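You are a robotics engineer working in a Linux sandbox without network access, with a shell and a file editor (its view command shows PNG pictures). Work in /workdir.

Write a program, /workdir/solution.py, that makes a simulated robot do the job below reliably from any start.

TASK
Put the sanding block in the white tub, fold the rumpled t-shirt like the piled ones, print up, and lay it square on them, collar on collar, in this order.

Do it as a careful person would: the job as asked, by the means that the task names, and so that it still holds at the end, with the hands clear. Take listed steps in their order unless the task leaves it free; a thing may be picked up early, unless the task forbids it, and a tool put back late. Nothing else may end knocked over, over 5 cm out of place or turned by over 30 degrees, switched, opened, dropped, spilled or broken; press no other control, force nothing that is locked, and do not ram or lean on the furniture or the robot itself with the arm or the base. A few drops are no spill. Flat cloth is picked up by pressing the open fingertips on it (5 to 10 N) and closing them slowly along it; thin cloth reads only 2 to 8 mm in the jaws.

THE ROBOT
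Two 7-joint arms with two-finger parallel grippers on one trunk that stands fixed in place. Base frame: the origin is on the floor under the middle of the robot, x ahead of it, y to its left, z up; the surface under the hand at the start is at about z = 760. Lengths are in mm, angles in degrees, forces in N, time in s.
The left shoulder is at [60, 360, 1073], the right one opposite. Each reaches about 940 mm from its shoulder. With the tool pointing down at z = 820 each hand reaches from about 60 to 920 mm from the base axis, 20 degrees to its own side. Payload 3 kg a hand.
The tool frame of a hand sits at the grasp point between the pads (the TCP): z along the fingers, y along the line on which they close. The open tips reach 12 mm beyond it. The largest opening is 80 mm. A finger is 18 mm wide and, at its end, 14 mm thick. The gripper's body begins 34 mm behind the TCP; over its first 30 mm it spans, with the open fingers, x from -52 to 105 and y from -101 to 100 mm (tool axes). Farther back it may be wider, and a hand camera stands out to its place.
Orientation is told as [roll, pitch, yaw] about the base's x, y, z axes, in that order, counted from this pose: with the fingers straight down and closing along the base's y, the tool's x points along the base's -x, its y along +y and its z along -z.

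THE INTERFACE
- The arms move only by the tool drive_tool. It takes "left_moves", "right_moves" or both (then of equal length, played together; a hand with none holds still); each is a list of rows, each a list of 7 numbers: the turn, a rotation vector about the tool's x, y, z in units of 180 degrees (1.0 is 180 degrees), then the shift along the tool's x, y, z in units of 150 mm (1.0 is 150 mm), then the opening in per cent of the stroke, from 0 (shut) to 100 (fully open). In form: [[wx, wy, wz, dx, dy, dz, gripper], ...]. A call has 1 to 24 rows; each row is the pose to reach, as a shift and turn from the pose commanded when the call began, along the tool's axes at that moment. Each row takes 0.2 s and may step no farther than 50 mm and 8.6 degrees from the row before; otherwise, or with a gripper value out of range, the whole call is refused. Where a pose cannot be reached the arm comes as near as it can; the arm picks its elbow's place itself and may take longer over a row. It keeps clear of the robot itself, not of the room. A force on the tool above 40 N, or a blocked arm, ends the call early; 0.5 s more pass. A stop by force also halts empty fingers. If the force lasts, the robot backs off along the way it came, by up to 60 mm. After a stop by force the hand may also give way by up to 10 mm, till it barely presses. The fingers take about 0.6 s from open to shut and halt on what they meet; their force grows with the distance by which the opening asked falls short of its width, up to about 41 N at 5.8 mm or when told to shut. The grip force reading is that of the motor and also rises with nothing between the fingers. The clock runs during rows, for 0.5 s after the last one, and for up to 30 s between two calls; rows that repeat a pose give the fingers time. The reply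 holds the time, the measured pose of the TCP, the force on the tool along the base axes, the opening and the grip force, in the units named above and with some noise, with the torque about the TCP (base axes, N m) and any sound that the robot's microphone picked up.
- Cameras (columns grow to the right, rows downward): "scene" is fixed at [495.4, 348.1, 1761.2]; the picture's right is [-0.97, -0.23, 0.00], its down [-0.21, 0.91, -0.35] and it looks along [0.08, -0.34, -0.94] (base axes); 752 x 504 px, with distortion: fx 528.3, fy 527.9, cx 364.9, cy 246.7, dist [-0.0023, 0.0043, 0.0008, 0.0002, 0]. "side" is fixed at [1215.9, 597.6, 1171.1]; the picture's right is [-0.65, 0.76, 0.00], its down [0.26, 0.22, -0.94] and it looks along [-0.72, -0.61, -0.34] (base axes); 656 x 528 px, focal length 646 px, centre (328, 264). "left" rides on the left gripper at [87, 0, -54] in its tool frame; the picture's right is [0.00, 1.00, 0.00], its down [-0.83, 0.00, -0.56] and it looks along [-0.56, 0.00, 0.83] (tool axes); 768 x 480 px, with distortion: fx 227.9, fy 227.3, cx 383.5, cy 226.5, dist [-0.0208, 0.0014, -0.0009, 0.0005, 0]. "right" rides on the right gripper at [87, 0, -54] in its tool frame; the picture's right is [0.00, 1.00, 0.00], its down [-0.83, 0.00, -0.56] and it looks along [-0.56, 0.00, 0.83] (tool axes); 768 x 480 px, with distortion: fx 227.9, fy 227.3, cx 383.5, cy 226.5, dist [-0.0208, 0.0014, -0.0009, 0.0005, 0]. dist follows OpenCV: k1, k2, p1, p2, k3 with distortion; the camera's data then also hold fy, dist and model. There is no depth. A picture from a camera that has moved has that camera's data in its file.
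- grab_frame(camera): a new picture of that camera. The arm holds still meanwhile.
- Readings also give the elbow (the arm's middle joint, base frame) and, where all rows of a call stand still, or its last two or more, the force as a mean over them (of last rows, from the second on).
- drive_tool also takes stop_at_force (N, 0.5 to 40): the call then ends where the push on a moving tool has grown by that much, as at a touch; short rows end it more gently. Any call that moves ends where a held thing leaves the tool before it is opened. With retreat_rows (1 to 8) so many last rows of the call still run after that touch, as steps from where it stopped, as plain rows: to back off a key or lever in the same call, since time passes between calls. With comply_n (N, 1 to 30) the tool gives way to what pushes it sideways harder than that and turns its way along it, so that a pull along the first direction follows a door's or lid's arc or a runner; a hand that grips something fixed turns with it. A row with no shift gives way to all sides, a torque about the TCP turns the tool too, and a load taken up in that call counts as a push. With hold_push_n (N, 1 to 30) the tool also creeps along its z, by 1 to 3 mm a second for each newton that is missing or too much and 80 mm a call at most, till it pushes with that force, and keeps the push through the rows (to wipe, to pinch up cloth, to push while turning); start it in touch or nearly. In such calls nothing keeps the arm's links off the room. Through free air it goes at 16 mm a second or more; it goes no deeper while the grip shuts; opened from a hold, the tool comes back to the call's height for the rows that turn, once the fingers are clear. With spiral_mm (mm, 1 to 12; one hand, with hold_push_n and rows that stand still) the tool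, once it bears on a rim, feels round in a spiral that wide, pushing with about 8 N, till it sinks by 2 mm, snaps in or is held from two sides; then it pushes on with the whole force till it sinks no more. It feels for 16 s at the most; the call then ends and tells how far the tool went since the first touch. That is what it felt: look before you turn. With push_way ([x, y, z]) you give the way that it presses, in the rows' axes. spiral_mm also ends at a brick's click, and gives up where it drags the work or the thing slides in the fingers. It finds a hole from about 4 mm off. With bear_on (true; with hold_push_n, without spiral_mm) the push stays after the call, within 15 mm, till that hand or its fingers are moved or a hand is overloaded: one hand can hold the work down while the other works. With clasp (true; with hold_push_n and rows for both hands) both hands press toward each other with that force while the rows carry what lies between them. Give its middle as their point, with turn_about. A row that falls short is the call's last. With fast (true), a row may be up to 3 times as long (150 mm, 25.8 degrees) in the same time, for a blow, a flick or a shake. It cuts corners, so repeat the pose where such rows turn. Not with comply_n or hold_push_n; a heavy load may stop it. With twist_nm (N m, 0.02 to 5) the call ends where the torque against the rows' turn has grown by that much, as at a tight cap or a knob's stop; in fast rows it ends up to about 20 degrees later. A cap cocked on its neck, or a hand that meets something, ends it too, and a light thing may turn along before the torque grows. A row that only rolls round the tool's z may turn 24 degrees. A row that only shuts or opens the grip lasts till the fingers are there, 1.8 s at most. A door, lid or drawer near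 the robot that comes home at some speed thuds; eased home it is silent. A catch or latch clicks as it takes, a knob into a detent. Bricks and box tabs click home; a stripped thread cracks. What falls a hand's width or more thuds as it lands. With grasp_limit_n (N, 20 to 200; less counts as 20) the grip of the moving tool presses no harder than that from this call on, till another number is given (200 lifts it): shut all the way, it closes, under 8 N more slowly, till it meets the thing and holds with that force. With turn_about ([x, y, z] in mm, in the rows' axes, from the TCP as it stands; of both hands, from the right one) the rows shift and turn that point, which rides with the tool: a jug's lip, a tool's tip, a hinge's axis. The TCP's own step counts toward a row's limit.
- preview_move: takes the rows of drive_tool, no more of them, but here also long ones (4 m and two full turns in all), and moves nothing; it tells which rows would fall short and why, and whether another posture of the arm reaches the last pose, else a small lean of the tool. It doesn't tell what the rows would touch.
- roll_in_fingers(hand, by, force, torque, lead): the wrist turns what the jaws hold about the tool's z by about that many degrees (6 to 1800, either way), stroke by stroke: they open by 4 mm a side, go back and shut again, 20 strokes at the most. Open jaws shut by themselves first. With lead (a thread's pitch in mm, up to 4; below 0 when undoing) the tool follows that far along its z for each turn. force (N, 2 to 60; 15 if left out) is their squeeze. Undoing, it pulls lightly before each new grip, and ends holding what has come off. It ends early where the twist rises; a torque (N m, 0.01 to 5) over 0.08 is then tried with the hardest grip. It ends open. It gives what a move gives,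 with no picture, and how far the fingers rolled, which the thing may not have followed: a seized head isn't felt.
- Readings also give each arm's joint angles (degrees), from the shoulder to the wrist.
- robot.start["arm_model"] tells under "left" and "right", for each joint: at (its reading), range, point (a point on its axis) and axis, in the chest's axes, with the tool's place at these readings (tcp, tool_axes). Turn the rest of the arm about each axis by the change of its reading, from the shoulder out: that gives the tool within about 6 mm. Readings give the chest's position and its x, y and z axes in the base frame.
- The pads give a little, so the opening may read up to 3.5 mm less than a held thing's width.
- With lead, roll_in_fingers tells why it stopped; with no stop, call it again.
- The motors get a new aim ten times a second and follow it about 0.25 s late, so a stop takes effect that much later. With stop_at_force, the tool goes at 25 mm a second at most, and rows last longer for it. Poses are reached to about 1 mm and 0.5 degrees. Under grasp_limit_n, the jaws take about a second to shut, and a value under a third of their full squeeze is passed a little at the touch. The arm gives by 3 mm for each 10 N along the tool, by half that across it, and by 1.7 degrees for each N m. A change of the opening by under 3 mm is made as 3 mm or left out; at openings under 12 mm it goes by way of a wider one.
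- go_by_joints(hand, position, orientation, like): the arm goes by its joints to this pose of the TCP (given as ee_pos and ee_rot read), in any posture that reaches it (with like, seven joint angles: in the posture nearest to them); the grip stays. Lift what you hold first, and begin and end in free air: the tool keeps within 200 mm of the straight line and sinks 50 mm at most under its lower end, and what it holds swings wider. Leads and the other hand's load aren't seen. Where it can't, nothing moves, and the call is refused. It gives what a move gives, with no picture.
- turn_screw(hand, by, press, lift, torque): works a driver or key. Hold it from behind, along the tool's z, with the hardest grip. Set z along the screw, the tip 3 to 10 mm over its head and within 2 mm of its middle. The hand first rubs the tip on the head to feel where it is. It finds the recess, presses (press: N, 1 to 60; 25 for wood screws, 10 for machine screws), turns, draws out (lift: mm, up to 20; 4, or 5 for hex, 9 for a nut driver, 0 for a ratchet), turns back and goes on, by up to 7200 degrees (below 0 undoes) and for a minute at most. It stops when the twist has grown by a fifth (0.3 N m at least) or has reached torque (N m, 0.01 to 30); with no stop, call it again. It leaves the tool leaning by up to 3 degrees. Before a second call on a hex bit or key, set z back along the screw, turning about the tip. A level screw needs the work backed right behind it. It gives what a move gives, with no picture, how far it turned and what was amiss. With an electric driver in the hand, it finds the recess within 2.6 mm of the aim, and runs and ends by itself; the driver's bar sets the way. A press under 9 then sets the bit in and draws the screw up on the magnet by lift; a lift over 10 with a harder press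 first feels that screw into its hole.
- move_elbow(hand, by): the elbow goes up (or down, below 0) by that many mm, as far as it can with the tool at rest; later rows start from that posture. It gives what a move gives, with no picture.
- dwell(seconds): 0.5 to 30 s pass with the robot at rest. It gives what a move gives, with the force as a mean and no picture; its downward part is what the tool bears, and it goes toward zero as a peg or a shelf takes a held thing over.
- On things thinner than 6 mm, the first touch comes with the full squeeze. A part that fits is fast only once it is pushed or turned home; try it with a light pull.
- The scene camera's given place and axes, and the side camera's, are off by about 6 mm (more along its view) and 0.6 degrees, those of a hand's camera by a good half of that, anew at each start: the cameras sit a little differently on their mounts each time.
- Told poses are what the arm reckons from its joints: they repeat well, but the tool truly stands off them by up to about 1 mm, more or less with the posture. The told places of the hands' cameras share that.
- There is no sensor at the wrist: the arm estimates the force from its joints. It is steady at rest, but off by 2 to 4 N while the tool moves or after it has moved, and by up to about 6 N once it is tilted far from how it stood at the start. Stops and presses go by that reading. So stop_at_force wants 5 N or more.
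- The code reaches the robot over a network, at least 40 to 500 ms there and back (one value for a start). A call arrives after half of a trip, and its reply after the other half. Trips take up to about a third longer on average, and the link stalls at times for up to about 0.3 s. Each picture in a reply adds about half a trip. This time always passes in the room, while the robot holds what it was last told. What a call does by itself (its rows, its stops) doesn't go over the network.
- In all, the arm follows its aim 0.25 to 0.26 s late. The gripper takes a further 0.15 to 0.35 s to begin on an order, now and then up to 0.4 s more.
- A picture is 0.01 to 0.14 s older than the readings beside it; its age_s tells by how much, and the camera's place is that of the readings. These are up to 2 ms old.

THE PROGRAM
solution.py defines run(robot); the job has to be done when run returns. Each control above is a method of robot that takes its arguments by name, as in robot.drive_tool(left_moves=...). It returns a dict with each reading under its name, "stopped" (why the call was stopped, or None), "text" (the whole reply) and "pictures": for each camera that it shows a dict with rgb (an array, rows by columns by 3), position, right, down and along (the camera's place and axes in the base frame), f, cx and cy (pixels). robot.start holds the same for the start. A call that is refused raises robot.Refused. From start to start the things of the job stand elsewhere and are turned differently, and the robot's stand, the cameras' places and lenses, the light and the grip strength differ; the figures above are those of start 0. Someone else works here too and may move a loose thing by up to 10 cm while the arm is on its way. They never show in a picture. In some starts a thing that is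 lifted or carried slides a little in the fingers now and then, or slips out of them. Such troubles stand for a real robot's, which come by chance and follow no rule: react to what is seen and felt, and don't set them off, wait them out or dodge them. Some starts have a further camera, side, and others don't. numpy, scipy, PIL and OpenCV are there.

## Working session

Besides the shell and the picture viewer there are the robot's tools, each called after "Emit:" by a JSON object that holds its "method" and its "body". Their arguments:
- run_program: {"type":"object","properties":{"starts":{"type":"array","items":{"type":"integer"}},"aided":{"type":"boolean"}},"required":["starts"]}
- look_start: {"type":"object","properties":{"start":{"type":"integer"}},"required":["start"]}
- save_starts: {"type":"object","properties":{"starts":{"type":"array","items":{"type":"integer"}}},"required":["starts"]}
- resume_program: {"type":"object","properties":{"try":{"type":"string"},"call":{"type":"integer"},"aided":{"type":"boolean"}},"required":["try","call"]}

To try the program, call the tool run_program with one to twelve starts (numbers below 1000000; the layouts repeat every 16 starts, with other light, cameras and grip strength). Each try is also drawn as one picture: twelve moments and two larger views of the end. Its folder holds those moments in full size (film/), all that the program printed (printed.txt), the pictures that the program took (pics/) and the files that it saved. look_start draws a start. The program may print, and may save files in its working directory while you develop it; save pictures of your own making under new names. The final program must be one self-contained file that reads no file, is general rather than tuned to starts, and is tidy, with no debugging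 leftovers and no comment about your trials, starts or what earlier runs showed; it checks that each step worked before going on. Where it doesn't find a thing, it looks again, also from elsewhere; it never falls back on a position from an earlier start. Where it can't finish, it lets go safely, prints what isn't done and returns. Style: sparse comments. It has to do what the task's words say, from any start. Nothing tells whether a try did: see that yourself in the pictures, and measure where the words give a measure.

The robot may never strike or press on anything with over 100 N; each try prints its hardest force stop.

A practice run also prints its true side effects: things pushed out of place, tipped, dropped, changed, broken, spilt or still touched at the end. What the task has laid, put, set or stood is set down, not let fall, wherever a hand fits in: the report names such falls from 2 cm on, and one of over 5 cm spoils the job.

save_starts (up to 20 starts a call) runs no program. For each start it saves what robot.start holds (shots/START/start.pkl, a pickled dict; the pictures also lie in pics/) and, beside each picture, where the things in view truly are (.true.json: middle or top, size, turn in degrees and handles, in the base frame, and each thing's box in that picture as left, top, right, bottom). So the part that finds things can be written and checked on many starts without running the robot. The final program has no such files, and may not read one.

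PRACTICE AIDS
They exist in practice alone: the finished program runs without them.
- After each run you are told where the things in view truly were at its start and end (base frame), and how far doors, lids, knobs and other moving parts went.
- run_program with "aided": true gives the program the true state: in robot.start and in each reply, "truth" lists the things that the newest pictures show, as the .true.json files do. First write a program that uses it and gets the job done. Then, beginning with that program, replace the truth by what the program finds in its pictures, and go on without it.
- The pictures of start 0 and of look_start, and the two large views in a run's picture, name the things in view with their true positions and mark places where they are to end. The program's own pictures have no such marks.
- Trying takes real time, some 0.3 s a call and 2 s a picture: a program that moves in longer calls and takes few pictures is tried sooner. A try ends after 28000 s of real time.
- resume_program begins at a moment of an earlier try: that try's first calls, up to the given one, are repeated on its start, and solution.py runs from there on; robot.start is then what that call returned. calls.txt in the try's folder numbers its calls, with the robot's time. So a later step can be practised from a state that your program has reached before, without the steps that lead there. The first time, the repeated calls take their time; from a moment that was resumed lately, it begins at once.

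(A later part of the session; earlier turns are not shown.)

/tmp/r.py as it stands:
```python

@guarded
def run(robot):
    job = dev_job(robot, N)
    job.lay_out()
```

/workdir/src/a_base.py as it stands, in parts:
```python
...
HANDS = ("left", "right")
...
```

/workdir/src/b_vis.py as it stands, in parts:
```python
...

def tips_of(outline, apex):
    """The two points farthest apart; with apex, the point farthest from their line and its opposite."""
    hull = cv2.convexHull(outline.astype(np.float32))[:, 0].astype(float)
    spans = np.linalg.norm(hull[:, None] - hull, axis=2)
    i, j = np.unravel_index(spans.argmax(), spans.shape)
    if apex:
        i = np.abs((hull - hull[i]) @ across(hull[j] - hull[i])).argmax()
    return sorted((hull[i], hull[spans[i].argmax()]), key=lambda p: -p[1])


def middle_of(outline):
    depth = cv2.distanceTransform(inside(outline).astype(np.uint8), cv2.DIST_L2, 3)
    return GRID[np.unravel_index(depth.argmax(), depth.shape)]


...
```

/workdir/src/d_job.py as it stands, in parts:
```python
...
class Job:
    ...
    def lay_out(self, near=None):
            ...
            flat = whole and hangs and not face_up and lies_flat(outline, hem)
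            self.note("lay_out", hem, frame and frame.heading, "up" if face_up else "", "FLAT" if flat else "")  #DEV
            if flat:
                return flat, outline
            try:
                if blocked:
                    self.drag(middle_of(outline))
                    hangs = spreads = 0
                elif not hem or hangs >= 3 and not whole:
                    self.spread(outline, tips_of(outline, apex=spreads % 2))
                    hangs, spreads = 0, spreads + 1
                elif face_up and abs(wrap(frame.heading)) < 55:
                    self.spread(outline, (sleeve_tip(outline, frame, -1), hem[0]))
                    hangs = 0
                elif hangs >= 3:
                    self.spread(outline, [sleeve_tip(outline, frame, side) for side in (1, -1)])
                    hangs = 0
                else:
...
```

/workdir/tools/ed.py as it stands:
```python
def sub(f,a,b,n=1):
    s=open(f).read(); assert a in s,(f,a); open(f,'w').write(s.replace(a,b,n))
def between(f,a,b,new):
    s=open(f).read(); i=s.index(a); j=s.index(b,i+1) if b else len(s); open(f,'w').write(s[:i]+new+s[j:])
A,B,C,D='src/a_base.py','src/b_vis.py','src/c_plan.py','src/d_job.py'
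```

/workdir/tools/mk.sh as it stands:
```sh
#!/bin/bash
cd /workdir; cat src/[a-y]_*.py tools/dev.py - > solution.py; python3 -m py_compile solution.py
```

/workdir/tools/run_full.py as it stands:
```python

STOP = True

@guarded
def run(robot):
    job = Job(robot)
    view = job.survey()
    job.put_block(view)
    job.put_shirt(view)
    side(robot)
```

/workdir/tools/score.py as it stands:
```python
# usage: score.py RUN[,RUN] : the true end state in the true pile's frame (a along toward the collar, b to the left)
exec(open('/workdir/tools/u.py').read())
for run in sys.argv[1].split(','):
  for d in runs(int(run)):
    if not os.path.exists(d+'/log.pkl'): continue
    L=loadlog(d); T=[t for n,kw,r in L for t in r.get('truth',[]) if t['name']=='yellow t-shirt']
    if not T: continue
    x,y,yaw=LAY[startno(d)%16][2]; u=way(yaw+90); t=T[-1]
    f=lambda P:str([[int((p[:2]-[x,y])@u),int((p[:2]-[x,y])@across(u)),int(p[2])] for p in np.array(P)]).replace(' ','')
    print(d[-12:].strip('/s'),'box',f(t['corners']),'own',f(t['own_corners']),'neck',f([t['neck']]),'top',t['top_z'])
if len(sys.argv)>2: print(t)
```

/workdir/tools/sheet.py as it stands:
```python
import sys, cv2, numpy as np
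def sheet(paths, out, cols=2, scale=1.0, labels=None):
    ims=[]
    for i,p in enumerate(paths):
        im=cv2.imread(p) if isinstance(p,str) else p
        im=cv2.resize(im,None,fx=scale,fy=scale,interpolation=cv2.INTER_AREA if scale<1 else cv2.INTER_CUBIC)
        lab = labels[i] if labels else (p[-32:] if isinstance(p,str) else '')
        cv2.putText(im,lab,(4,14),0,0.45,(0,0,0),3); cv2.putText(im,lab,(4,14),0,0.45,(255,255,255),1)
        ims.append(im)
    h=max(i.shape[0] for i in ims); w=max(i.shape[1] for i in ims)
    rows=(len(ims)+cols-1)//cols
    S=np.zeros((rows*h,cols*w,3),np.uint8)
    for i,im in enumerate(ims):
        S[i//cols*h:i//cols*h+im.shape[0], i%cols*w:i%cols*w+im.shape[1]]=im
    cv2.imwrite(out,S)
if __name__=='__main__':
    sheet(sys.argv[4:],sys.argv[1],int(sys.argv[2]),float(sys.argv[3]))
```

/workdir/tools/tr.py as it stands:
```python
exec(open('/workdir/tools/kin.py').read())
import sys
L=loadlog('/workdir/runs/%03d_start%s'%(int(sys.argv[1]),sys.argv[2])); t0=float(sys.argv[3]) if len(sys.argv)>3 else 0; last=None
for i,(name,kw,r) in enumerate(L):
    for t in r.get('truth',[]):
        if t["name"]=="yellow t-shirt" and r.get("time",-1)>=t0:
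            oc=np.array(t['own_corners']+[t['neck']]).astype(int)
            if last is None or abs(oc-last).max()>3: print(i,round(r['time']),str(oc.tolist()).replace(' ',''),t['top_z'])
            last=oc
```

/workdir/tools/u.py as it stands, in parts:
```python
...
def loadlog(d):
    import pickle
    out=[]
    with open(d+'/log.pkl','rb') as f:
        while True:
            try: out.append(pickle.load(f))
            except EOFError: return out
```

View /workdir/view/a.png

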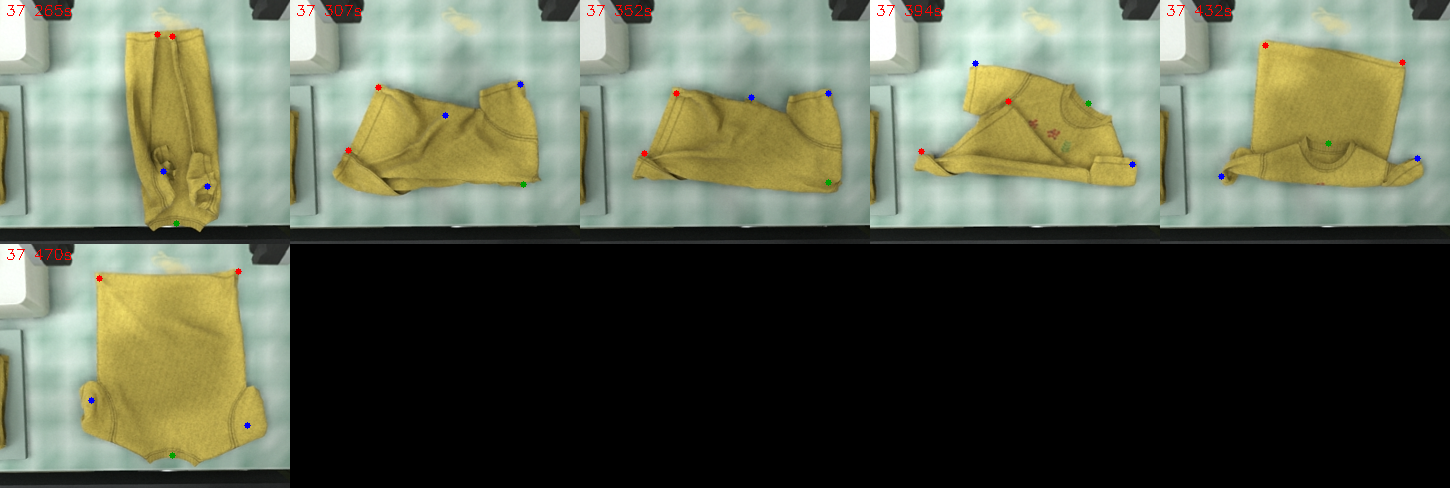

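```bash
cd /workdir; python3 - <<'EOF'
exec(open('tools/ed.py').read())
between(B,'def tips_of','def middle_of','''def tips_of(outline, far):
    """The two points farthest apart, left one first; with far, the one farthest ahead and its opposite."""
    hull = cv2.convexHull(outline.astype(np.float32))[:, 0].astype(float)
    spans = np.linalg.norm(hull[:, None] - hull, axis=2)
    i = hull[:, 0].argmax() if far else spans.max(1).argmax()
    return sorted((hull[i], hull[spans[i].argmax()]), key=lambda p: -p[1])


''')
sub(D,'apex=spreads % 2','far=spreads % 4 > 0')
EOF
(echo "N=39"; cat /tmp/r.py) | tools/mk.sh
cat > tools/lo.sh <<'EOF'
#!/bin/bash
cd /workdir; grep "lay_out\|TROUBLE\|BLOCKED\|trouble\|Error" runs/$(printf %03d $1)_start$2/dev.txt | sed 's/, /,/g' | cut -c1-150; python3 tools/lay.py $1 $2 $3 $4
EOF
chmod +x tools/lo.sh
```

```text
(no output)
```

Emit:
{"method": "resume_program", "body": {"try": "040_start39", "call": 122, "aided": true}}

```text
start 39: the program ran to its end; ended at 642 s after 181 calls; force stops 0; side effects: none; picture: runs/042_start39/film.png
truly, at the start (base frame, mm): sanding block middle [592.0, -284.0, 774.0], turned 146.0 degrees; shirt tub top [745.0, 305.0, 764.0], turned -90.0 degrees; yellow t-shirt middle [475.0, 37.0, 792.0], its own corners (two of the hem, then the upper outer ends) [[397.0, 23.0, 761.0], [468.0, 40.0, 761.0], [535.0, -56.0, 761.0], [412.0, 107.0, 761.0]], the middle of its top edge [561.0, 24.0, 765.0], 20% lying open; drying box door middle [851.0, -176.0, 887.0], turned to 0.0 degrees (shut 0.0, open 110.0); folded yellow t-shirt middle [469.0, 358.0, 800.0], turned -89.0 degrees; folded yellow t-shirt middle [468.0, 350.0, 779.0], turned -91.0 degrees; shirt pile board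 middle [468.0, 353.0, 764.0], turned -90.0 degrees; drying box knob middle [844.0, -354.0, 840.0], turned to -35.0 degrees (shut -35.0, open 35.0); white tub middle [745.0, 305.0, 800.0], turned -90.0 degrees; drying box plug middle [770.0, -548.0, 920.0], turned -180.0 degrees; drying box cord middle [822.0, -490.0, 791.0]
truly, at the end (base frame, mm): sanding block middle [752.0, 309.0, 778.0], turned 2.0 degrees; shirt tub top [745.0, 305.0, 764.0], turned -90.0 degrees; yellow t-shirt middle [521.0, -104.0, 765.0], its own corners (two of the hem, then the upper outer ends) [[709.0, 40.0, 766.0], [730.0, -244.0, 778.0], [417.0, -243.0, 761.0], [443.0, 52.0, 761.0]], the middle of its top edge [331.0, -101.0, 762.0], 84% lying open; folded yellow t-shirt middle [469.0, 358.0, 800.0], turned -89.0 degrees; folded yellow t-shirt middle [468.0, 350.0, 779.0], turned -91.0 degrees; shirt pile board middle [468.0, 353.0, 764.0], turned -90.0 degrees; drying box door middle [851.0, -176.0, 887.0], turned to 0.0 degrees (shut 0.0, open 110.0)
truly, parts that move: drying box door turns from 0 (shut) to 110 (open) degrees: 0 at the start, 0 to 0 on the way, 0 at the end; drying box knob turns from -35 (shut) to 35 (open) degrees: -35 at the start, -35 to -35 on the way, -35 at the end; press screw turns from 0 (shut) to 1620 (open) degrees: 0 at the start, 0 to 0 on the way, 0 at the end; press ram slides from 0 (shut) to 36 (open) mm: 0 at the start, 0 to 0 on the way, 0 at the end; press plate slides from 0 (shut) to 14 (open) mm: -0 at the start, -0 to -0 on the way, -0 at the end; kitchen scale tare button slides from 0 (shut) to 2 (open) mm: -0 at the start, -0 to -0 on the way, -0 at the end; drying box fan turns from 0 (shut) to 360 (open) degrees: 0 at the start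, 0 to 0 on the way, 0 at the end
```

```bash
cd /workdir; tools/lo.sh 42 39
```

```text
hemcost 1.6 [260] lay_out [[720,-230],[727,35]] -2 up 
hemcost 1.7 [294] lay_out [[380,-260],[678,-246]] -87 up 
{l 38>0} hemcost 0.7 flat? len 357 skew -4 body 138..160 sh 65 [338] lay_out [[719,-253],[729,45]] -2  
hemcost 1.2 flat? len 363 skew -6 body 133..168 sh 72 [374] lay_out [[720,-242],[727,49]] -1  
hemcost 1.3 flat? len 362 skew -2 body 141..179 sh 86 [410] lay_out [[717,-239],[728,46]] -2  
hemcost 1.8 [438] lay_out [[713,-263],[721,29]] -2  
hemcost 1.6 flat? len 402 skew 1 body 142..156 sh 174 [472] lay_out [[730,-240],[738,24]] -2  
hemcost 1.6 flat? len 405 skew -7 body 128..173 sh 139 [506] lay_out [[722,-212],[716,32]] 1  
hemcost 4.6 [542] lay_out None None  
hemcost 3.0 [576] lay_out None None  
hemcost 2.3 [607] lay_out [[621,-258],[697,27]] -15  
hemcost 1.4 flat? len 411 skew -0 body 145..155 sh 163 [641] lay_out [[729,-245],[732,38]] -1  FLAT
```

View /workdir/view/a.png

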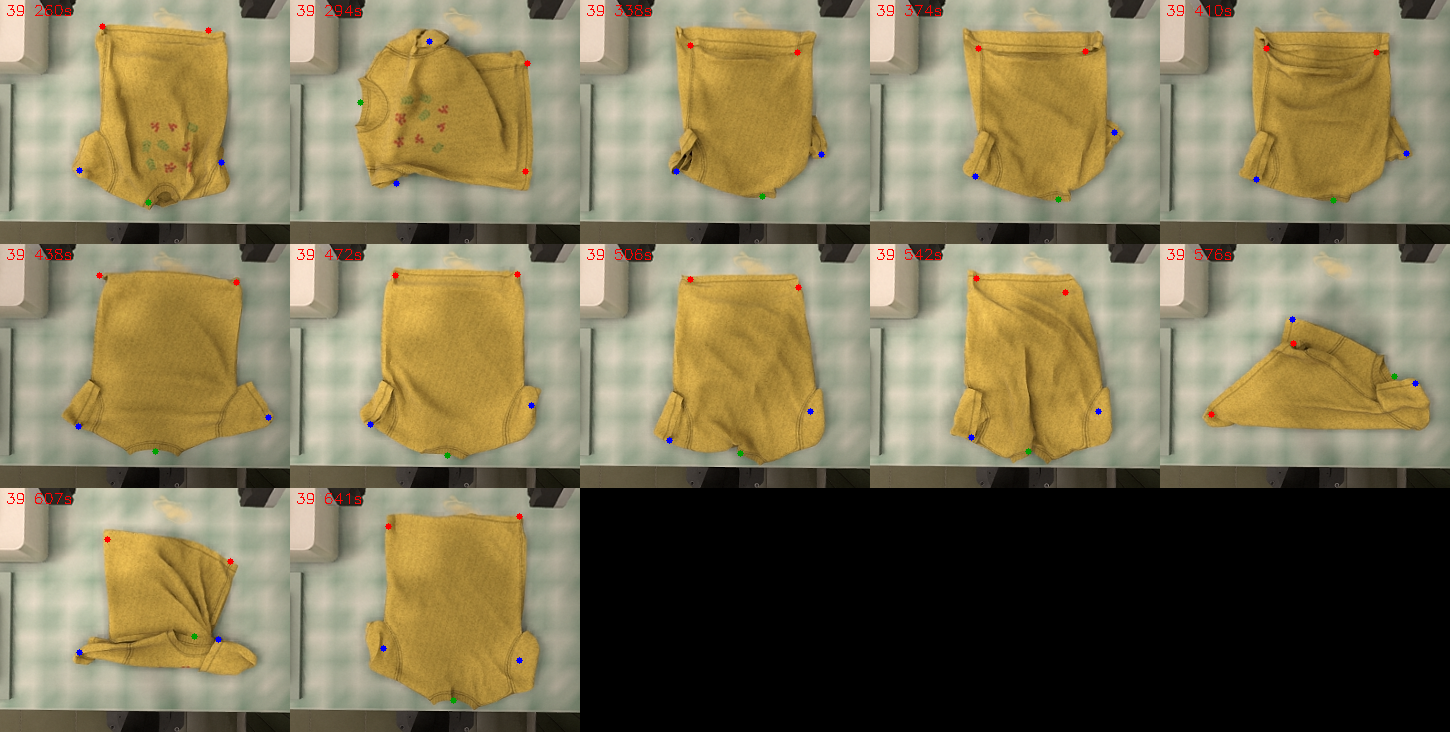

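```bash
cd /workdir; sed -i 's/hangs >= 3/hangs >= 2/g' src/d_job.py; tools/mk.sh < tools/run_full.py
```

```text
(no output)
```

Emit:
{"method": "run_program", "body": {"starts": [32,35,36,37,39,40], "aided": true}}

```text
start 32: the program ran to its end; ended at 279 s after 132 calls; force stops 0; side effects: none; picture: runs/043_start32/film.png
truly, at the start (base frame, mm): sanding block middle [602.0, -239.0, 774.0], turned -116.0 degrees; shirt tub top [816.0, 253.0, 764.0], turned -89.0 degrees; yellow t-shirt middle [502.0, 30.0, 792.0], its own corners (two of the hem, then the upper outer ends) [[423.0, 34.0, 761.0], [496.0, 34.0, 761.0], [540.0, -74.0, 761.0], [456.0, 112.0, 761.0]], the middle of its top edge [583.0, -2.0, 765.0], 20% lying open; folded yellow t-shirt middle [519.0, 337.0, 800.0], turned -92.0 degrees; folded yellow t-shirt middle [518.0, 326.0, 779.0], turned -94.0 degrees; shirt pile board middle [518.0, 332.0, 764.0], turned -93.0 degrees; drying box door middle [901.0, -226.0, 887.0], turned to 0.0 degrees (shut 0.0, open 110.0); white tub middle [816.0, 253.0, 800.0], turned -89.0 degrees
truly, at the end (base frame, mm): sanding block middle [843.0, 252.0, 778.0], turned 0.0 degrees; shirt tub top [816.0, 253.0, 764.0], turned -89.0 degrees; yellow t-shirt middle [507.0, 331.0, 823.0], its own corners (two of the hem, then the upper outer ends) [[611.0, 366.0, 815.0], [596.0, 284.0, 816.0], [531.0, 270.0, 825.0], [513.0, 405.0, 819.0]], the middle of its top edge [625.0, 337.0, 812.0], 27% lying open; folded yellow t-shirt middle [519.0, 337.0, 800.0], turned -92.0 degrees; folded yellow t-shirt middle [518.0, 326.0, 779.0], turned -94.0 degrees; shirt pile board middle [518.0, 332.0, 764.0], turned -93.0 degrees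; white tub middle [816.0, 253.0, 800.0], turned -89.0 degrees; paint cup middle [820.0, 450.0, 790.0], turned -90.0 degrees
truly, parts that move: drying box door turns from 0 (shut) to 110 (open) degrees: 0 at the start, 0 to 0 on the way, 0 at the end; drying box knob turns from -35 (shut) to 35 (open) degrees: -35 at the start, -35 to -35 on the way, -35 at the end; press screw turns from 0 (shut) to 1620 (open) degrees: 0 at the start, 0 to 0 on the way, 0 at the end; kitchen scale tare button slides from 0 (shut) to 2 (open) mm: -0 at the start, -0 to -0 on the way, -0 at the end; press ram slides from 0 (shut) to 36 (open) mm: 0 at the start, 0 to 0 on the way, 0 at the end; press plate slides from 0 (shut) to 14 (open) mm: -0 at the start, -0 to -0 on the way, -0 at the end; drying box fan turns from 0 (shut) to 360 (open) degrees: 0 at the start, 0 to 0 on the way, 0 at the end

start 35: the program ran to its end; ended at 280 s after 140 calls; force stops 0; side effects: shirt is still touched; picture: runs/043_start35/film.png
truly, at the start (base frame, mm): sanding block middle [608.0, -287.0, 774.0], turned -28.0 degrees; shirt tub top [745.0, 255.0, 764.0], turned -90.0 degrees; yellow t-shirt middle [471.0, 6.0, 792.0], its own corners (two of the hem, then the upper outer ends) [[398.0, -26.0, 761.0], [463.0, 7.0, 761.0], [551.0, -70.0, 761.0], [392.0, 59.0, 761.0]], the middle of its top edge [557.0, 14.0, 765.0], 20% lying open; folded yellow t-shirt middle [467.0, 304.0, 800.0], turned -87.0 degrees; folded yellow t-shirt middle [467.0, 296.0, 779.0], turned -90.0 degrees; drying box door middle [851.0, -226.0, 887.0], turned to 0.0 degrees (shut 0.0, open 110.0); shirt pile board middle [466.0, 298.0, 764.0], turned -88.0 degrees; white tub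 middle [745.0, 255.0, 800.0], turned -90.0 degrees; drying box knob middle [844.0, -404.0, 840.0], turned to -35.0 degrees (shut -35.0, open 35.0); drying box plug middle [770.0, -598.0, 920.0], turned -180.0 degrees
truly, at the end (base frame, mm): sanding block middle [772.0, 255.0, 778.0], turned 1.0 degrees; shirt tub top [745.0, 255.0, 764.0], turned -90.0 degrees; yellow t-shirt middle [461.0, 299.0, 827.0], its own corners (two of the hem, then the upper outer ends) [[528.0, 341.0, 813.0], [528.0, 235.0, 818.0], [517.0, 245.0, 831.0], [485.0, 315.0, 830.0]], the middle of its top edge [585.0, 307.0, 807.0], 26% lying open; folded yellow t-shirt middle [467.0, 304.0, 800.0], turned -87.0 degrees; folded yellow t-shirt middle [467.0, 296.0, 779.0], turned -90.0 degrees; shirt pile board middle [466.0, 298.0, 764.0], turned -88.0 degrees; white tub middle [745.0, 255.0, 800.0], turned -90.0 degrees; paint cup middle [770.0, 450.0, 790.0], turned -90.0 degrees; 34 mm flat brush middle [528.0, 752.0, 774.0], turned -155.0 degrees; glue bowl middle [770.0, 565.0, 780.0], turned -90.0 degrees
truly, parts that move: drying box door turns from 0 (shut) to 110 (open) degrees: 0 at the start, 0 to 0 on the way, 0 at the end; drying box knob turns from -35 (shut) to 35 (open) degrees: -35 at the start, -35 to -35 on the way, -35 at the end; press screw turns from 0 (shut) to 1620 (open) degrees: 0 at the start, 0 to 0 on the way, 0 at the end; press ram slides from 0 (shut) to 36 (open) mm: 0 at the start, 0 to 0 on the way, 0 at the end; press plate slides from 0 (shut) to 14 (open) mm: -0 at the start, -0 to -0 on the way, -0 at the end; drying box fan turns from 0 (shut) to 360 (open) degrees: 0 at the start, 0 to 0 on the way, 0 at the end
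block: the block does not stay in reach
shirt: a move was stopped: a hand fell short of its goal
FAILED Trouble('a move was stopped: a hand fell short of its goal')

start 36: the program ran to its end; ended at 332 s after 156 calls; force stops 0; side effects: none; picture: runs/043_start36/film.png
truly, at the start (base frame, mm): sanding block middle [609.0, -259.0, 774.0], turned -31.0 degrees; shirt tub top [795.0, 255.0, 764.0], turned -90.0 degrees; yellow t-shirt middle [488.0, 35.0, 792.0], its own corners (two of the hem, then the upper outer ends) [[412.0, 14.0, 761.0], [481.0, 37.0, 761.0], [557.0, -52.0, 761.0], [418.0, 98.0, 761.0]], the middle of its top edge [574.0, 30.0, 765.0], 21% lying open; folded yellow t-shirt middle [515.0, 327.0, 800.0], turned -85.0 degrees; folded yellow t-shirt middle [517.0, 321.0, 779.0], turned -88.0 degrees; shirt pile board middle [514.0, 322.0, 764.0], turned -86.0 degrees; white tub middle [795.0, 255.0, 800.0], turned -90.0 degrees; paint cup middle [820.0, 450.0, 790.0], turned -90.0 degrees; drying box door middle [901.0, -226.0, 887.0], turned to 0.0 degrees (shut 0.0, open 110.0)
truly, at the end (base frame, mm): sanding block middle [823.0, 256.0, 778.0], turned 0.0 degrees; shirt tub top [795.0, 255.0, 764.0], turned -90.0 degrees; yellow t-shirt middle [496.0, 327.0, 823.0], its own corners (two of the hem, then the upper outer ends) [[584.0, 373.0, 821.0], [550.0, 290.0, 815.0], [563.0, 277.0, 818.0], [498.0, 330.0, 824.0]], the middle of its top edge [625.0, 348.0, 812.0], 29% lying open; folded yellow t-shirt middle [514.0, 327.0, 800.0], turned -85.0 degrees; folded yellow t-shirt middle [517.0, 321.0, 779.0], turned -88.0 degrees; shirt pile board middle [514.0, 322.0, 764.0], turned -86.0 degrees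; white tub middle [795.0, 255.0, 800.0], turned -90.0 degrees; paint cup middle [820.0, 450.0, 790.0], turned -90.0 degrees
truly, parts that move: drying box door turns from 0 (shut) to 110 (open) degrees: 0 at the start, 0 to 0 on the way, 0 at the end; drying box knob turns from -35 (shut) to 35 (open) degrees: -35 at the start, -35 to -35 on the way, -35 at the end; press screw turns from 0 (shut) to 1620 (open) degrees: 0 at the start, 0 to 0 on the way, 0 at the end; kitchen scale tare button slides from 0 (shut) to 2 (open) mm: -0 at the start, -0 to -0 on the way, -0 at the end; press ram slides from 0 (shut) to 36 (open) mm: 0 at the start, 0 to 0 on the way, 0 at the end; press plate slides from 0 (shut) to 14 (open) mm: -0 at the start, -0 to -0 on the way, -0 at the end
block: the block does not stay in reach

start 37: the program ran to its end; ended at 284 s after 136 calls; force stops 0; side effects: none; picture: runs/043_start37/film.png
truly, at the start (base frame, mm): sanding block middle [478.0, -350.0, 774.0], turned -111.0 degrees; shirt tub top [650.0, 198.0, 764.0], turned -88.0 degrees; yellow t-shirt middle [345.0, -44.0, 792.0], its own corners (two of the hem, then the upper outer ends) [[274.0, -79.0, 761.0], [337.0, -43.0, 761.0], [429.0, -116.0, 761.0], [265.0, 5.0, 761.0]], the middle of its top edge [431.0, -32.0, 765.0], 20% lying open; drying box door middle [751.0, -276.0, 887.0], turned to 0.0 degrees (shut 0.0, open 110.0); drying box knob middle [744.0, -454.0, 840.0], turned to -35.0 degrees (shut -35.0, open 35.0); white tub middle [650.0, 198.0, 800.0], turned -88.0 degrees; drying box plug middle [670.0, -648.0, 920.0], turned 180.0 degrees; folded yellow t-shirt middle [369.0, 226.0, 800.0], turned -87.0 degrees; drying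 box cord middle [721.0, -590.0, 791.0]; folded yellow t-shirt middle [370.0, 219.0, 779.0], turned -90.0 degrees; press screw middle [970.0, 119.0, 963.0], turned to 0.0 degrees (shut 0.0, open 1620.0); shirt pile board middle [368.0, 221.0, 764.0], turned -88.0 degrees; paint cup middle [670.0, 400.0, 790.0], turned -90.0 degrees; press ram middle [970.0, 100.0, 861.0], slid to 0.0 (shut 0.0, open 36.0); bead jar lid middle [820.0, 410.0, 847.0], turned -90.0 degrees
truly, at the end (base frame, mm): sanding block middle [677.0, 202.0, 778.0], turned -179.0 degrees; shirt tub top [650.0, 198.0, 764.0], turned -88.0 degrees; yellow t-shirt middle [398.0, -224.0, 767.0], its own corners (two of the hem, then the upper outer ends) [[622.0, -183.0, 777.0], [611.0, -214.0, 773.0], [305.0, -286.0, 771.0], [322.0, -223.0, 774.0]], the middle of its top edge [206.0, -236.0, 763.0], 50% lying open; drying box door middle [751.0, -276.0, 887.0], turned to 0.0 degrees (shut 0.0, open 110.0)
truly, parts that move: drying box door turns from 0 (shut) to 110 (open) degrees: 0 at the start, 0 to 0 on the way, 0 at the end; drying box knob turns from -35 (shut) to 35 (open) degrees: -35 at the start, -35 to -35 on the way, -35 at the end; press screw turns from 0 (shut) to 1620 (open) degrees: 0 at the start, 0 to 0 on the way, 0 at the end; press ram slides from 0 (shut) to 36 (open) mm: 0 at the start, 0 to 0 on the way, 0 at the end; kitchen scale tare button slides from 0 (shut) to 2 (open) mm: -0 at the start, -0 to -0 on the way, -0 at the end; press plate slides from 0 (shut) to 14 (open) mm: -0 at the start, -0 to -0 on the way, -0 at the end; drying box fan turns from 0 (shut) to 360 (open) degrees: 0 at the start, 0 to 0 on the way, 0 at the end
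shirt: the hands cannot get there
FAILED Blocked('the hands cannot get there')

start 39: the program ran to its end; ended at 352 s after 180 calls; force stops 0; side effects: none; picture: runs/043_start39/film.png
truly, at the start (base frame, mm): sanding block middle [592.0, -284.0, 774.0], turned 146.0 degrees; shirt tub top [745.0, 305.0, 764.0], turned -90.0 degrees; yellow t-shirt middle [475.0, 37.0, 792.0], its own corners (two of the hem, then the upper outer ends) [[397.0, 23.0, 761.0], [468.0, 40.0, 761.0], [535.0, -56.0, 761.0], [412.0, 107.0, 761.0]], the middle of its top edge [561.0, 24.0, 765.0], 20% lying open; drying box door middle [851.0, -176.0, 887.0], turned to 0.0 degrees (shut 0.0, open 110.0); folded yellow t-shirt middle [469.0, 358.0, 800.0], turned -89.0 degrees; folded yellow t-shirt middle [468.0, 350.0, 779.0], turned -91.0 degrees; shirt pile board middle [468.0, 353.0, 764.0], turned -90.0 degrees; drying box knob middle [844.0, -354.0, 840.0], turned to -35.0 degrees (shut -35.0, open 35.0); white tub middle [745.0, 305.0, 800.0], turned -90.0 degrees; drying box plug middle [770.0, -548.0, 920.0], turned -180.0 degrees; drying box cord middle [822.0, -490.0, 791.0]
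truly, at the end (base frame, mm): sanding block middle [772.0, 309.0, 778.0], turned -177.0 degrees; shirt tub top [745.0, 305.0, 764.0], turned -90.0 degrees; yellow t-shirt middle [451.0, 355.0, 822.0], its own corners (two of the hem, then the upper outer ends) [[503.0, 473.0, 775.0], [525.0, 312.0, 812.0], [484.0, 290.0, 832.0], [481.0, 345.0, 825.0]], the middle of its top edge [580.0, 344.0, 812.0], 32% lying open; folded yellow t-shirt middle [469.0, 358.0, 800.0], turned -89.0 degrees; folded yellow t-shirt middle [468.0, 350.0, 779.0], turned -91.0 degrees; shirt pile board middle [468.0, 353.0, 764.0], turned -90.0 degrees; white tub middle [745.0, 305.0, 800.0], turned -90.0 degrees; paint cup middle [770.0, 500.0, 790.0], turned -90.0 degrees
truly, parts that move: drying box door turns from 0 (shut) to 110 (open) degrees: 0 at the start, 0 to 0 on the way, 0 at the end; drying box knob turns from -35 (shut) to 35 (open) degrees: -35 at the start, -35 to -35 on the way, -35 at the end; press screw turns from 0 (shut) to 1620 (open) degrees: 0 at the start, 0 to 0 on the way, 0 at the end; kitchen scale tare button slides from 0 (shut) to 2 (open) mm: -0 at the start, -0 to -0 on the way, -0 at the end; press ram slides from 0 (shut) to 36 (open) mm: 0 at the start, 0 to 0 on the way, 0 at the end; press plate slides from 0 (shut) to 14 (open) mm: -0 at the start, -0 to -0 on the way, -0 at the end; drying box fan turns from 0 (shut) to 360 (open) degrees: 0 at the start, 0 to 0 on the way, 0 at the end
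block: a move was stopped: stopped in row 8 (left hand): the held thing left the tool; the commanded pose is now the measured one
block: a move was stopped: stopped in row 4 (left hand): the held thing left the tool; the commanded pose is now the measured one
block: a move was stopped: stopped in row 4 (left hand): the held thing left the tool; the commanded pose is now the measured one

start 40: the program ran to its end; ended at 207 s after 87 calls; force stops 0; side effects: shirt is still touched; picture: runs/043_start40/film.png
truly, at the start (base frame, mm): sanding block middle [476.0, -308.0, 774.0], turned -125.0 degrees; shirt tub top [654.0, 300.0, 764.0], turned -90.0 degrees; yellow t-shirt middle [415.0, 12.0, 792.0], its own corners (two of the hem, then the upper outer ends) [[345.0, -25.0, 761.0], [407.0, 12.0, 761.0], [501.0, -58.0, 761.0], [333.0, 59.0, 761.0]], the middle of its top edge [500.0, 26.0, 765.0], 20% lying open; folded yellow t-shirt middle [361.0, 336.0, 800.0], turned -89.0 degrees; drying box door middle [751.0, -176.0, 887.0], turned to 0.0 degrees (shut 0.0, open 110.0); folded yellow t-shirt middle [360.0, 328.0, 779.0], turned -92.0 degrees; shirt pile board middle [360.0, 332.0, 764.0], turned -90.0 degrees; white tub middle [654.0, 300.0, 800.0], turned -90.0 degrees; drying box knob middle [744.0, -354.0, 840.0], turned to -35.0 degrees (shut -35.0, open 35.0); paint cup middle [670.0, 500.0, 790.0], turned -90.0 degrees; drying box plug middle [670.0, -548.0, 920.0], turned -180.0 degrees; drying box cord middle [722.0, -490.0, 791.0]
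truly, at the end (base frame, mm): sanding block middle [675.0, 302.0, 778.0], turned 0.0 degrees; shirt tub top [654.0, 300.0, 764.0], turned -90.0 degrees; yellow t-shirt middle [407.0, -99.0, 766.0], its own corners (two of the hem, then the upper outer ends) [[637.0, 38.0, 766.0], [622.0, -147.0, 781.0], [327.0, -167.0, 779.0], [281.0, 68.0, 775.0]], the middle of its top edge [215.0, -130.0, 762.0], 70% lying open; folded yellow t-shirt middle [360.0, 328.0, 779.0], turned -92.0 degrees; shirt pile board middle [360.0, 332.0, 764.0], turned -90.0 degrees; drying box door middle [751.0, -176.0, 887.0], turned to 0.0 degrees (shut 0.0, open 110.0); white tub middle [654.0, 300.0, 800.0], turned -90.0 degrees; folded yellow t-shirt middle [361.0, 336.0, 800.0], turned -89.0 degrees; press plate middle [970.0, 200.0, 829.0], slid to -0.0 (shut 0.0, open 14.0); press ram middle [970.0, 200.0, 861.0], slid to 0.0 (shut 0.0, open 36.0); drying box knob middle [744.0, -354.0, 840.0], turned to -35.0 degrees (shut -35.0, open 35.0); press screw middle [970.0, 220.0, 963.0], turned to 0.0 degrees (shut 0.0, open 1620.0)
truly, parts that move: drying box door turns from 0 (shut) to 110 (open) degrees: 0 at the start, 0 to 0 on the way, 0 at the end; drying box knob turns from -35 (shut) to 35 (open) degrees: -35 at the start, -35 to -35 on the way, -35 at the end; press screw turns from 0 (shut) to 1620 (open) degrees: 0 at the start, 0 to 0 on the way, 0 at the end; kitchen scale tare button slides from 0 (shut) to 2 (open) mm: -0 at the start, -0 to -0 on the way, -0 at the end; press ram slides from 0 (shut) to 36 (open) mm: 0 at the start, 0 to 0 on the way, 0 at the end; press plate slides from 0 (shut) to 14 (open) mm: -0 at the start, -0 to -0 on the way, -0 at the end
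shirt: a pinch took no cloth
FAILED Trouble('a pinch took no cloth')
```

```bash
cd /workdir; cat > tools/brief.sh <<'EOF'
#!/bin/bash
cd /workdir; for d in $(ls -d runs/$(printf %03d $1)_* | sort -t t -k3 -n); do echo "== ${d##*_} rounds $(grep -c lay_out $d/dev.txt)"; python3 - $d <<'PY'
import re,sys
t=open(sys.argv[1]+'/dev.txt').read()
E=[eval(e) for e in re.findall(r'\] edge (\[.*?\])',t)]
print(' edges',*['%d/%d/%d^%d'%(e[0],e[9],e[18],max(e)) for e in E])
for l in t.split('\n'):
    if re.search('packet|on pile|TROUBLE|BLOCKED|trouble|Error|SHORT|FLAT',l): print(' ',re.sub(r'\{.*?\} ','',l).replace(', ',',')[:190])
PY
done
EOF
chmod +x tools/brief.sh; tools/brief.sh 43; python3 tools/score.py 43; python3 tools/fin.py 43
```

```text
== start32 rounds 3
 edges 148/156/166^188 94/96/92^100 143/151/146^186 72/87/89^90
  hemcost 0.7 flat? len 423 skew -0 body 147..159 sh 181 [109] lay_out [[764,-290],[756,-9]] 2  FLAT
  [214] packet 193 209 [[93,91,88,89,89,90,89,89],[88,85,85,84,81,84,84,87]]
  match 0.99 [278] on pile [-12,0,6] [119,96]
== start35 rounds 3
 edges 147/158/165^191 91/98/95^100 144/147/123^193 82/84/84^84
  hemcost 0.4 flat? len 421 skew -1 body 144..159 sh 186 [153] lay_out [[725,-283],[720,-2]] 1  FLAT
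  [247] packet 189 227 [[87,85,84,83,83,82,84,84,81],[90,89,89,88,86,85,84,86,85]]
  SHORT [[368.0,366.0,894.0,-90.0,0.0,2.0,32.0],[370.0,232.0,894.0,91.0,-0.0,0.0,32.0]] ["left hand out of reach,approached as far as the arm can: row 1 (row 1: the arm would meet the robot's 
  TROUBLE a move was stopped: a hand fell short of its goal
== start36 rounds 3
 edges 146/149/137^185 81/87/87^88 143/157/105^211 69/87/89^91
  hemcost -0.0 flat? len 414 skew 0 body 146..161 sh 180 [162] lay_out [[767,-291],[759,-5]] 2  FLAT
  [271] packet 185 223 [[87,87,88,88,89,89,88,88,88],[87,87,85,84,82,83,83,86,86]]
  match 0.98 [330] on pile [-18,12,6] [128,103]
== start37 rounds 3
 edges 155/160/160^192 88/97/96^97 145/156/133^217 84/86/92^92
  hemcost -0.7 flat? len 425 skew -2 body 152..160 sh 181 [169] lay_out [[616,-356],[601,-49]] 3  FLAT
  SHORT [[265.0,-393.0,910.0,5.0,0.0,0.0,28.0],[595.0,-349.0,990.0,5.0,0.0,0.0,26.0]] ['left hand out of reach,approached as far as the arm can: row 17 (row 17: the arm would meet the other ar
  BLOCKED a move was stopped: a hand fell short of its goal
  SHORT [[265.0,-393.0,910.0,-10.0,0.0,0.0,28.0],[595.0,-349.0,990.0,5.0,0.0,0.0,26.0]] ['left hand out of reach,approached as far as the arm can: row 1 (row 1: the arm would meet the other ar
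  BLOCKED a move was stopped: a hand fell short of its goal
  SHORT [[265.0,-393.0,910.0,5.0,0.0,0.0,28.0],[595.0,-349.0,990.0,-10.0,0.0,0.0,26.0]] ['left hand out of reach,approached as far as the arm can: row 1 (row 1: the arm would meet the other ar
  BLOCKED a move was stopped: a hand fell short of its goal
  SHORT [[265.0,-393.0,910.0,20.0,0.0,0.0,28.0],[595.0,-349.0,990.0,5.0,0.0,0.0,26.0]] ['left hand out of reach,approached as far as the arm can: row 1 (row 1: the arm would meet the other arm
  BLOCKED a move was stopped: a hand fell short of its goal
  BLOCKED a move was stopped: stopped in row 2 (left hand): the arm was blocked (arm near the other arm); the commanded pose is now the measured one
  SHORT [[265.0,-393.0,842.0,-10.0,0.0,0.0,28.0],[595.0,-349.0,842.0,5.0,0.0,0.0,26.0]] ['left hand out of reach,approached as far as the arm can: row 2 (row 2: the arm would meet the other ar
  BLOCKED a move was stopped: a hand fell short of its goal
  SHORT [[345.0,-170.0,910.0,5.0,0.0,0.0,72.0],[389.0,-412.0,1130.0,0.0,0.0,0.0,80.0]] ['left hand out of reach,approached as far as the arm can: row 2 (row 2: the arm would meet the other arm
  BLOCKED a move was stopped: a hand fell short of its goal
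  SHORT [[344.0,-170.0,910.0,5.0,0.0,0.0,72.0],[389.0,-413.0,1129.0,0.0,0.0,0.0,80.0]] ['left hand out of reach,approached as far as the arm can: row 1 (row 1: the arm would meet the other arm
  BLOCKED a move was stopped: a hand fell short of its goal
  SHORT [[344.0,-170.0,910.0,5.0,0.0,0.0,72.0],[389.0,-413.0,1130.0,0.0,0.0,0.0,80.0]] ['left hand out of reach,approached as far as the arm can: row 1 (row 1: the arm would meet the other arm
  BLOCKED a move was stopped: a hand fell short of its goal
  SHORT [[344.0,-170.0,910.0,5.0,0.0,0.0,72.0],[389.0,-413.0,1130.0,0.0,0.0,0.0,80.0]] ['left hand out of reach,approached as far as the arm can: row 1 (row 1: the arm would meet the other arm
  BLOCKED a move was stopped: a hand fell short of its goal
  SHORT [[344.0,-170.0,910.0,5.0,0.0,0.0,72.0],[389.0,-413.0,1130.0,0.0,0.0,0.0,80.0]] ['left hand out of reach,approached as far as the arm can: row 1 (row 1: the arm would meet the other arm
  BLOCKED a move was stopped: a hand fell short of its goal
  SHORT [[344.0,-170.0,910.0,5.0,0.0,0.0,72.0],[389.0,-413.0,1130.0,0.0,0.0,0.0,80.0]] ['left hand out of reach,approached as far as the arm can: row 1 (row 1: the arm would meet the other arm
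  BLOCKED a move was stopped: a hand fell short of its goal
  SHORT [[344.0,-170.0,910.0,5.0,0.0,0.0,72.0],[389.0,-413.0,1130.0,0.0,0.0,0.0,80.0]] ['left hand out of reach,approached as far as the arm can: row 1 (row 1: the arm would meet the other arm
  BLOCKED a move was stopped: a hand fell short of its goal
  SHORT [[344.0,-170.0,910.0,5.0,0.0,0.0,72.0],[389.0,-413.0,1130.0,0.0,0.0,0.0,80.0]] ['left hand out of reach,approached as far as the arm can: row 1 (row 1: the arm would meet the other arm
  BLOCKED a move was stopped: a hand fell short of its goal
  SHORT [[344.0,-170.0,910.0,5.0,0.0,0.0,72.0],[389.0,-413.0,1130.0,0.0,0.0,0.0,80.0]] ['left hand out of reach,approached as far as the arm can: row 1 (row 1: the arm would meet the other arm
  BLOCKED a move was stopped: a hand fell short of its goal
  SHORT [[344.0,-170.0,910.0,5.0,0.0,0.0,72.0],[389.0,-413.0,1130.0,0.0,0.0,0.0,80.0]] ['left hand out of reach,approached as far as the arm can: row 1 (row 1: the arm would meet the other arm
  BLOCKED a move was stopped: a hand fell short of its goal
  SHORT [[344.0,-170.0,910.0,5.0,0.0,0.0,72.0],[389.0,-413.0,1130.0,0.0,0.0,0.0,80.0]] ['left hand out of reach,approached as far as the arm can: row 1 (row 1: the arm would meet the other arm
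  BLOCKED a move was stopped: a hand fell short of its goal
  SHORT [[344.0,-170.0,910.0,5.0,0.0,0.0,72.0],[389.0,-413.0,1130.0,0.0,0.0,0.0,80.0]] ['left hand out of reach,approached as far as the arm can: row 1 (row 1: the arm would meet the other arm
  BLOCKED a move was stopped: a hand fell short of its goal
  TROUBLE the hands cannot get there
== start39 rounds 3
 edges 152/159/149^189 91/95/91^95 146/155/120^227 85/91/96^98
  hemcost -0.5 flat? len 415 skew -2 body 149..159 sh 184 [193] lay_out [[728,-244],[720,54]] 2  FLAT
  [294] packet 190 222 [[93,92,92,91,93,94,95,96,95],[93,92,91,92,91,90,92,89,88]]
  match 0.98 [351] on pile [-18,0,-3] [123,108]
== start40 rounds 3
 edges 151/160/161^193 93/92/87^95 146/149/105^204
  hemcost -0.7 flat? len 418 skew -1 body 150..160 sh 182 [134] lay_out [[629,-267],[622,38]] 1  FLAT
  TROUBLE a pinch took no cloth
043_start32 box [[105,-71,819],[99,72,819],[-103,82,824],[-97,-102,819]] own [[90,32,815],[78,-50,816],[14,-66,825],[-8,67,819]] neck [[105,3,812]] top 841.0
043_start35 box [[115,-87,814],[112,77,810],[-82,90,826],[-90,-83,836]] own [[62,34,813],[57,-71,818],[46,-60,831],[18,11,830]] neck [[118,-2,807]] top 856.0
043_start36 box [[109,-63,826],[91,98,814],[-106,79,834],[-113,-84,829]] own [[72,39,821],[31,-39,815],[43,-53,818],[-16,4,824]] neck [[111,11,812]] top 850.0
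043_start37 box [[233,-513,767],[228,-362,763],[-175,-364,765],[-182,-530,766]] own [[231,-421,777],[218,-452,773],[-90,-507,771],[-70,-445,774]] neck [[-186,-452,763]] top 794.0
043_start39 box [[106,-83,818],[99,91,808],[-111,86,811],[-116,-88,827]] own [[36,114,775],[55,-46,812],[13,-68,832],[11,-13,825]] neck [[110,-15,812]] top 848.0
043_start40 box [[259,-542,772],[270,-302,766],[-82,-260,761],[-147,-549,770]] own [[270,-302,766],[252,-487,781],[-42,-502,779],[-84,-266,775]] neck [[-154,-463,762]] top 796.0
```

View /workdir/view/a.png

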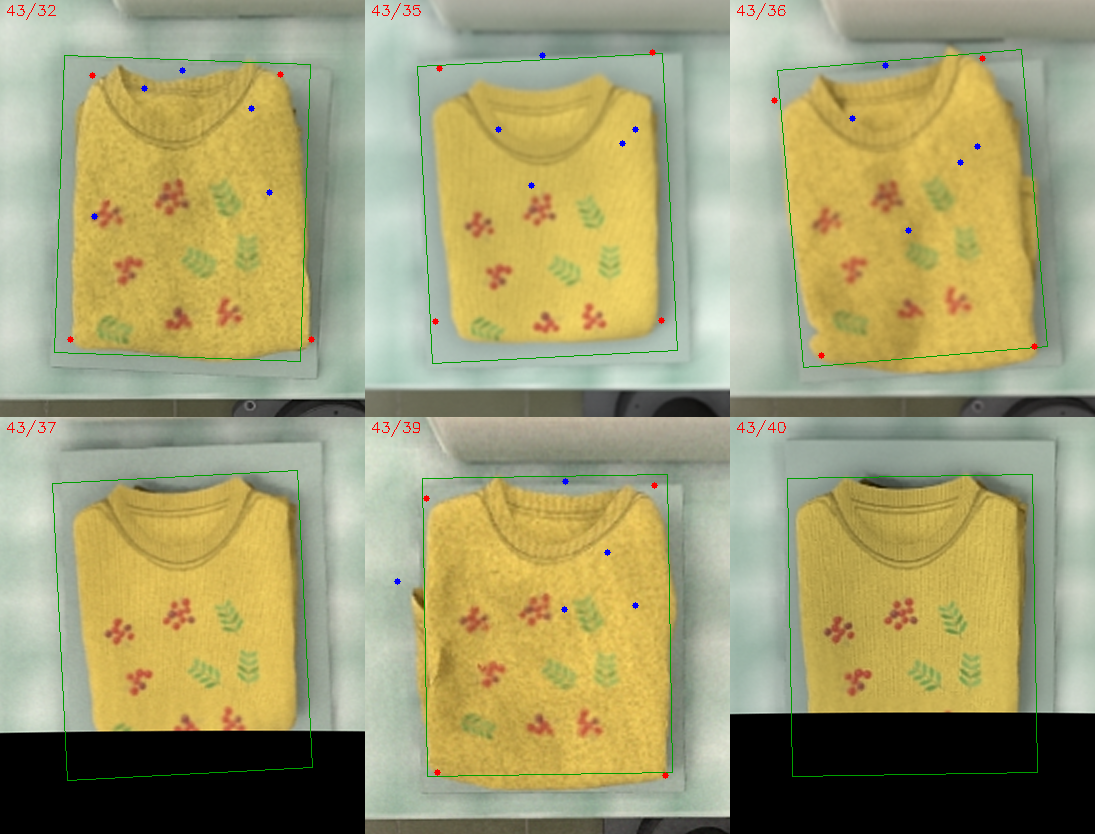

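```bash
cd /workdir; grep SHORT runs/043_start35/dev.txt | cut -c100-500; tail -12 runs/043_start35/dev.txt | grep -v "^  " | cut -c1-160 | head -3; echo; sed -n '/\[17[0-9]\] edge/,$p' runs/043_start40/dev.txt | grep -v "^  " | cut -c1-160; echo; python3 - <<'EOF'
exec(open('tools/u.py').read())
for d,key in (('runs/043_start35','meet'),('runs/043_start37','meet')):
    seen=0
    for i,(n,kw,r) in enumerate(loadlog(d)):
        if key in r.get('text','') and (seen<1 or '345' in str(np.round(r['left_ee_pos'])) or seen in (5,6)):
            print(i,round(r['time']),[np.round(r[h+k]).astype(int).tolist() for h in HANDS for k in ('_ee_pos','_ee_rot','_joint angles','_elbow')])
        seen+=key in r.get('text','')
EOF
python3 tools/tr.py 43 39 255
```

```text
["left hand out of reach, approached as far as the arm can: row 1 (row 1: the arm would meet the robot's body; short by 9.0 mm and 0.0 degrees)"]
<run_path>.Trouble: a move was stopped: a hand fell short of its goal



140 280 [[395, 366, 843], [0, 0, -90], [-106, 41, 88, 161, -71, 43, -43], [84, 582, 1311], [388, 232, 845], [0, 0, 91], [43, 41, 20, 97, -18, 46, -19], [233, -158, 1263]]
74 176 [[276, -320, 932], [0, 0, 4], [38, 48, 48, 83, -37, 65, 96], [239, 145, 1242], [587, -342, 998], [0, 1, 4], [-23, 2, 25, 127, -2, 52, -1], [154, -362, 1386]]
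116 269 [[354, -222, 904], [0, 0, 5], [55, 29, 9, 103, -6, 48, 72], [179, 167, 1308], [380, -361, 1129], [0, 0, 0], [8, -44, -7, 149, -5, 75, 5], [-100, -394, 1356]]
117 270 [[354, -222, 904], [0, 0, 5], [55, 29, 9, 103, -6, 48, 72], [179, 167, 1308], [380, -361, 1130], [0, 0, 0], [8, -44, -7, 149, -5, 75, 5], [-100, -394, 1356]]
136 257 [[735,-57,777],[723,-118,778],[419,-180,772],[425,-118,767],[319,-123,762]] 790.0
142 271 [[735,-57,788],[727,-116,784],[425,-178,772],[433,-117,767],[324,-119,762]] 790.0
143 276 [[451,-76,926],[445,-134,915],[424,-178,772],[432,-117,767],[324,-119,762]] 926.0
144 278 [[371,-73,822],[378,-137,816],[425,-178,770],[432,-117,766],[324,-119,762]] 822.0
145 283 [[356,-72,815],[376,-137,815],[425,-178,770],[432,-117,766],[324,-119,762]] 819.0
146 285 [[327,-84,766],[344,-145,765],[425,-178,771],[432,-117,766],[324,-119,762]] 809.0
160 308 [[339,-77,767],[357,-150,767],[433,-178,771],[438,-116,767],[332,-118,762]] 805.0
161 309 [[342,-78,767],[359,-149,766],[436,-179,773],[443,-117,768],[335,-118,762]] 852.0
162 314 [[502,252,899],[508,119,907],[516,92,964],[528,157,969],[532,154,867]] 1099.0
163 316 [[569,453,902],[576,326,916],[574,297,970],[596,358,975],[622,347,876]] 1106.0
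164 321 [[503,474,775],[523,314,816],[483,291,836],[479,345,828],[580,345,812]] 859.0
173 345 [[503,472,775],[525,312,812],[484,290,832],[480,345,824],[579,344,812]] 848.0
```

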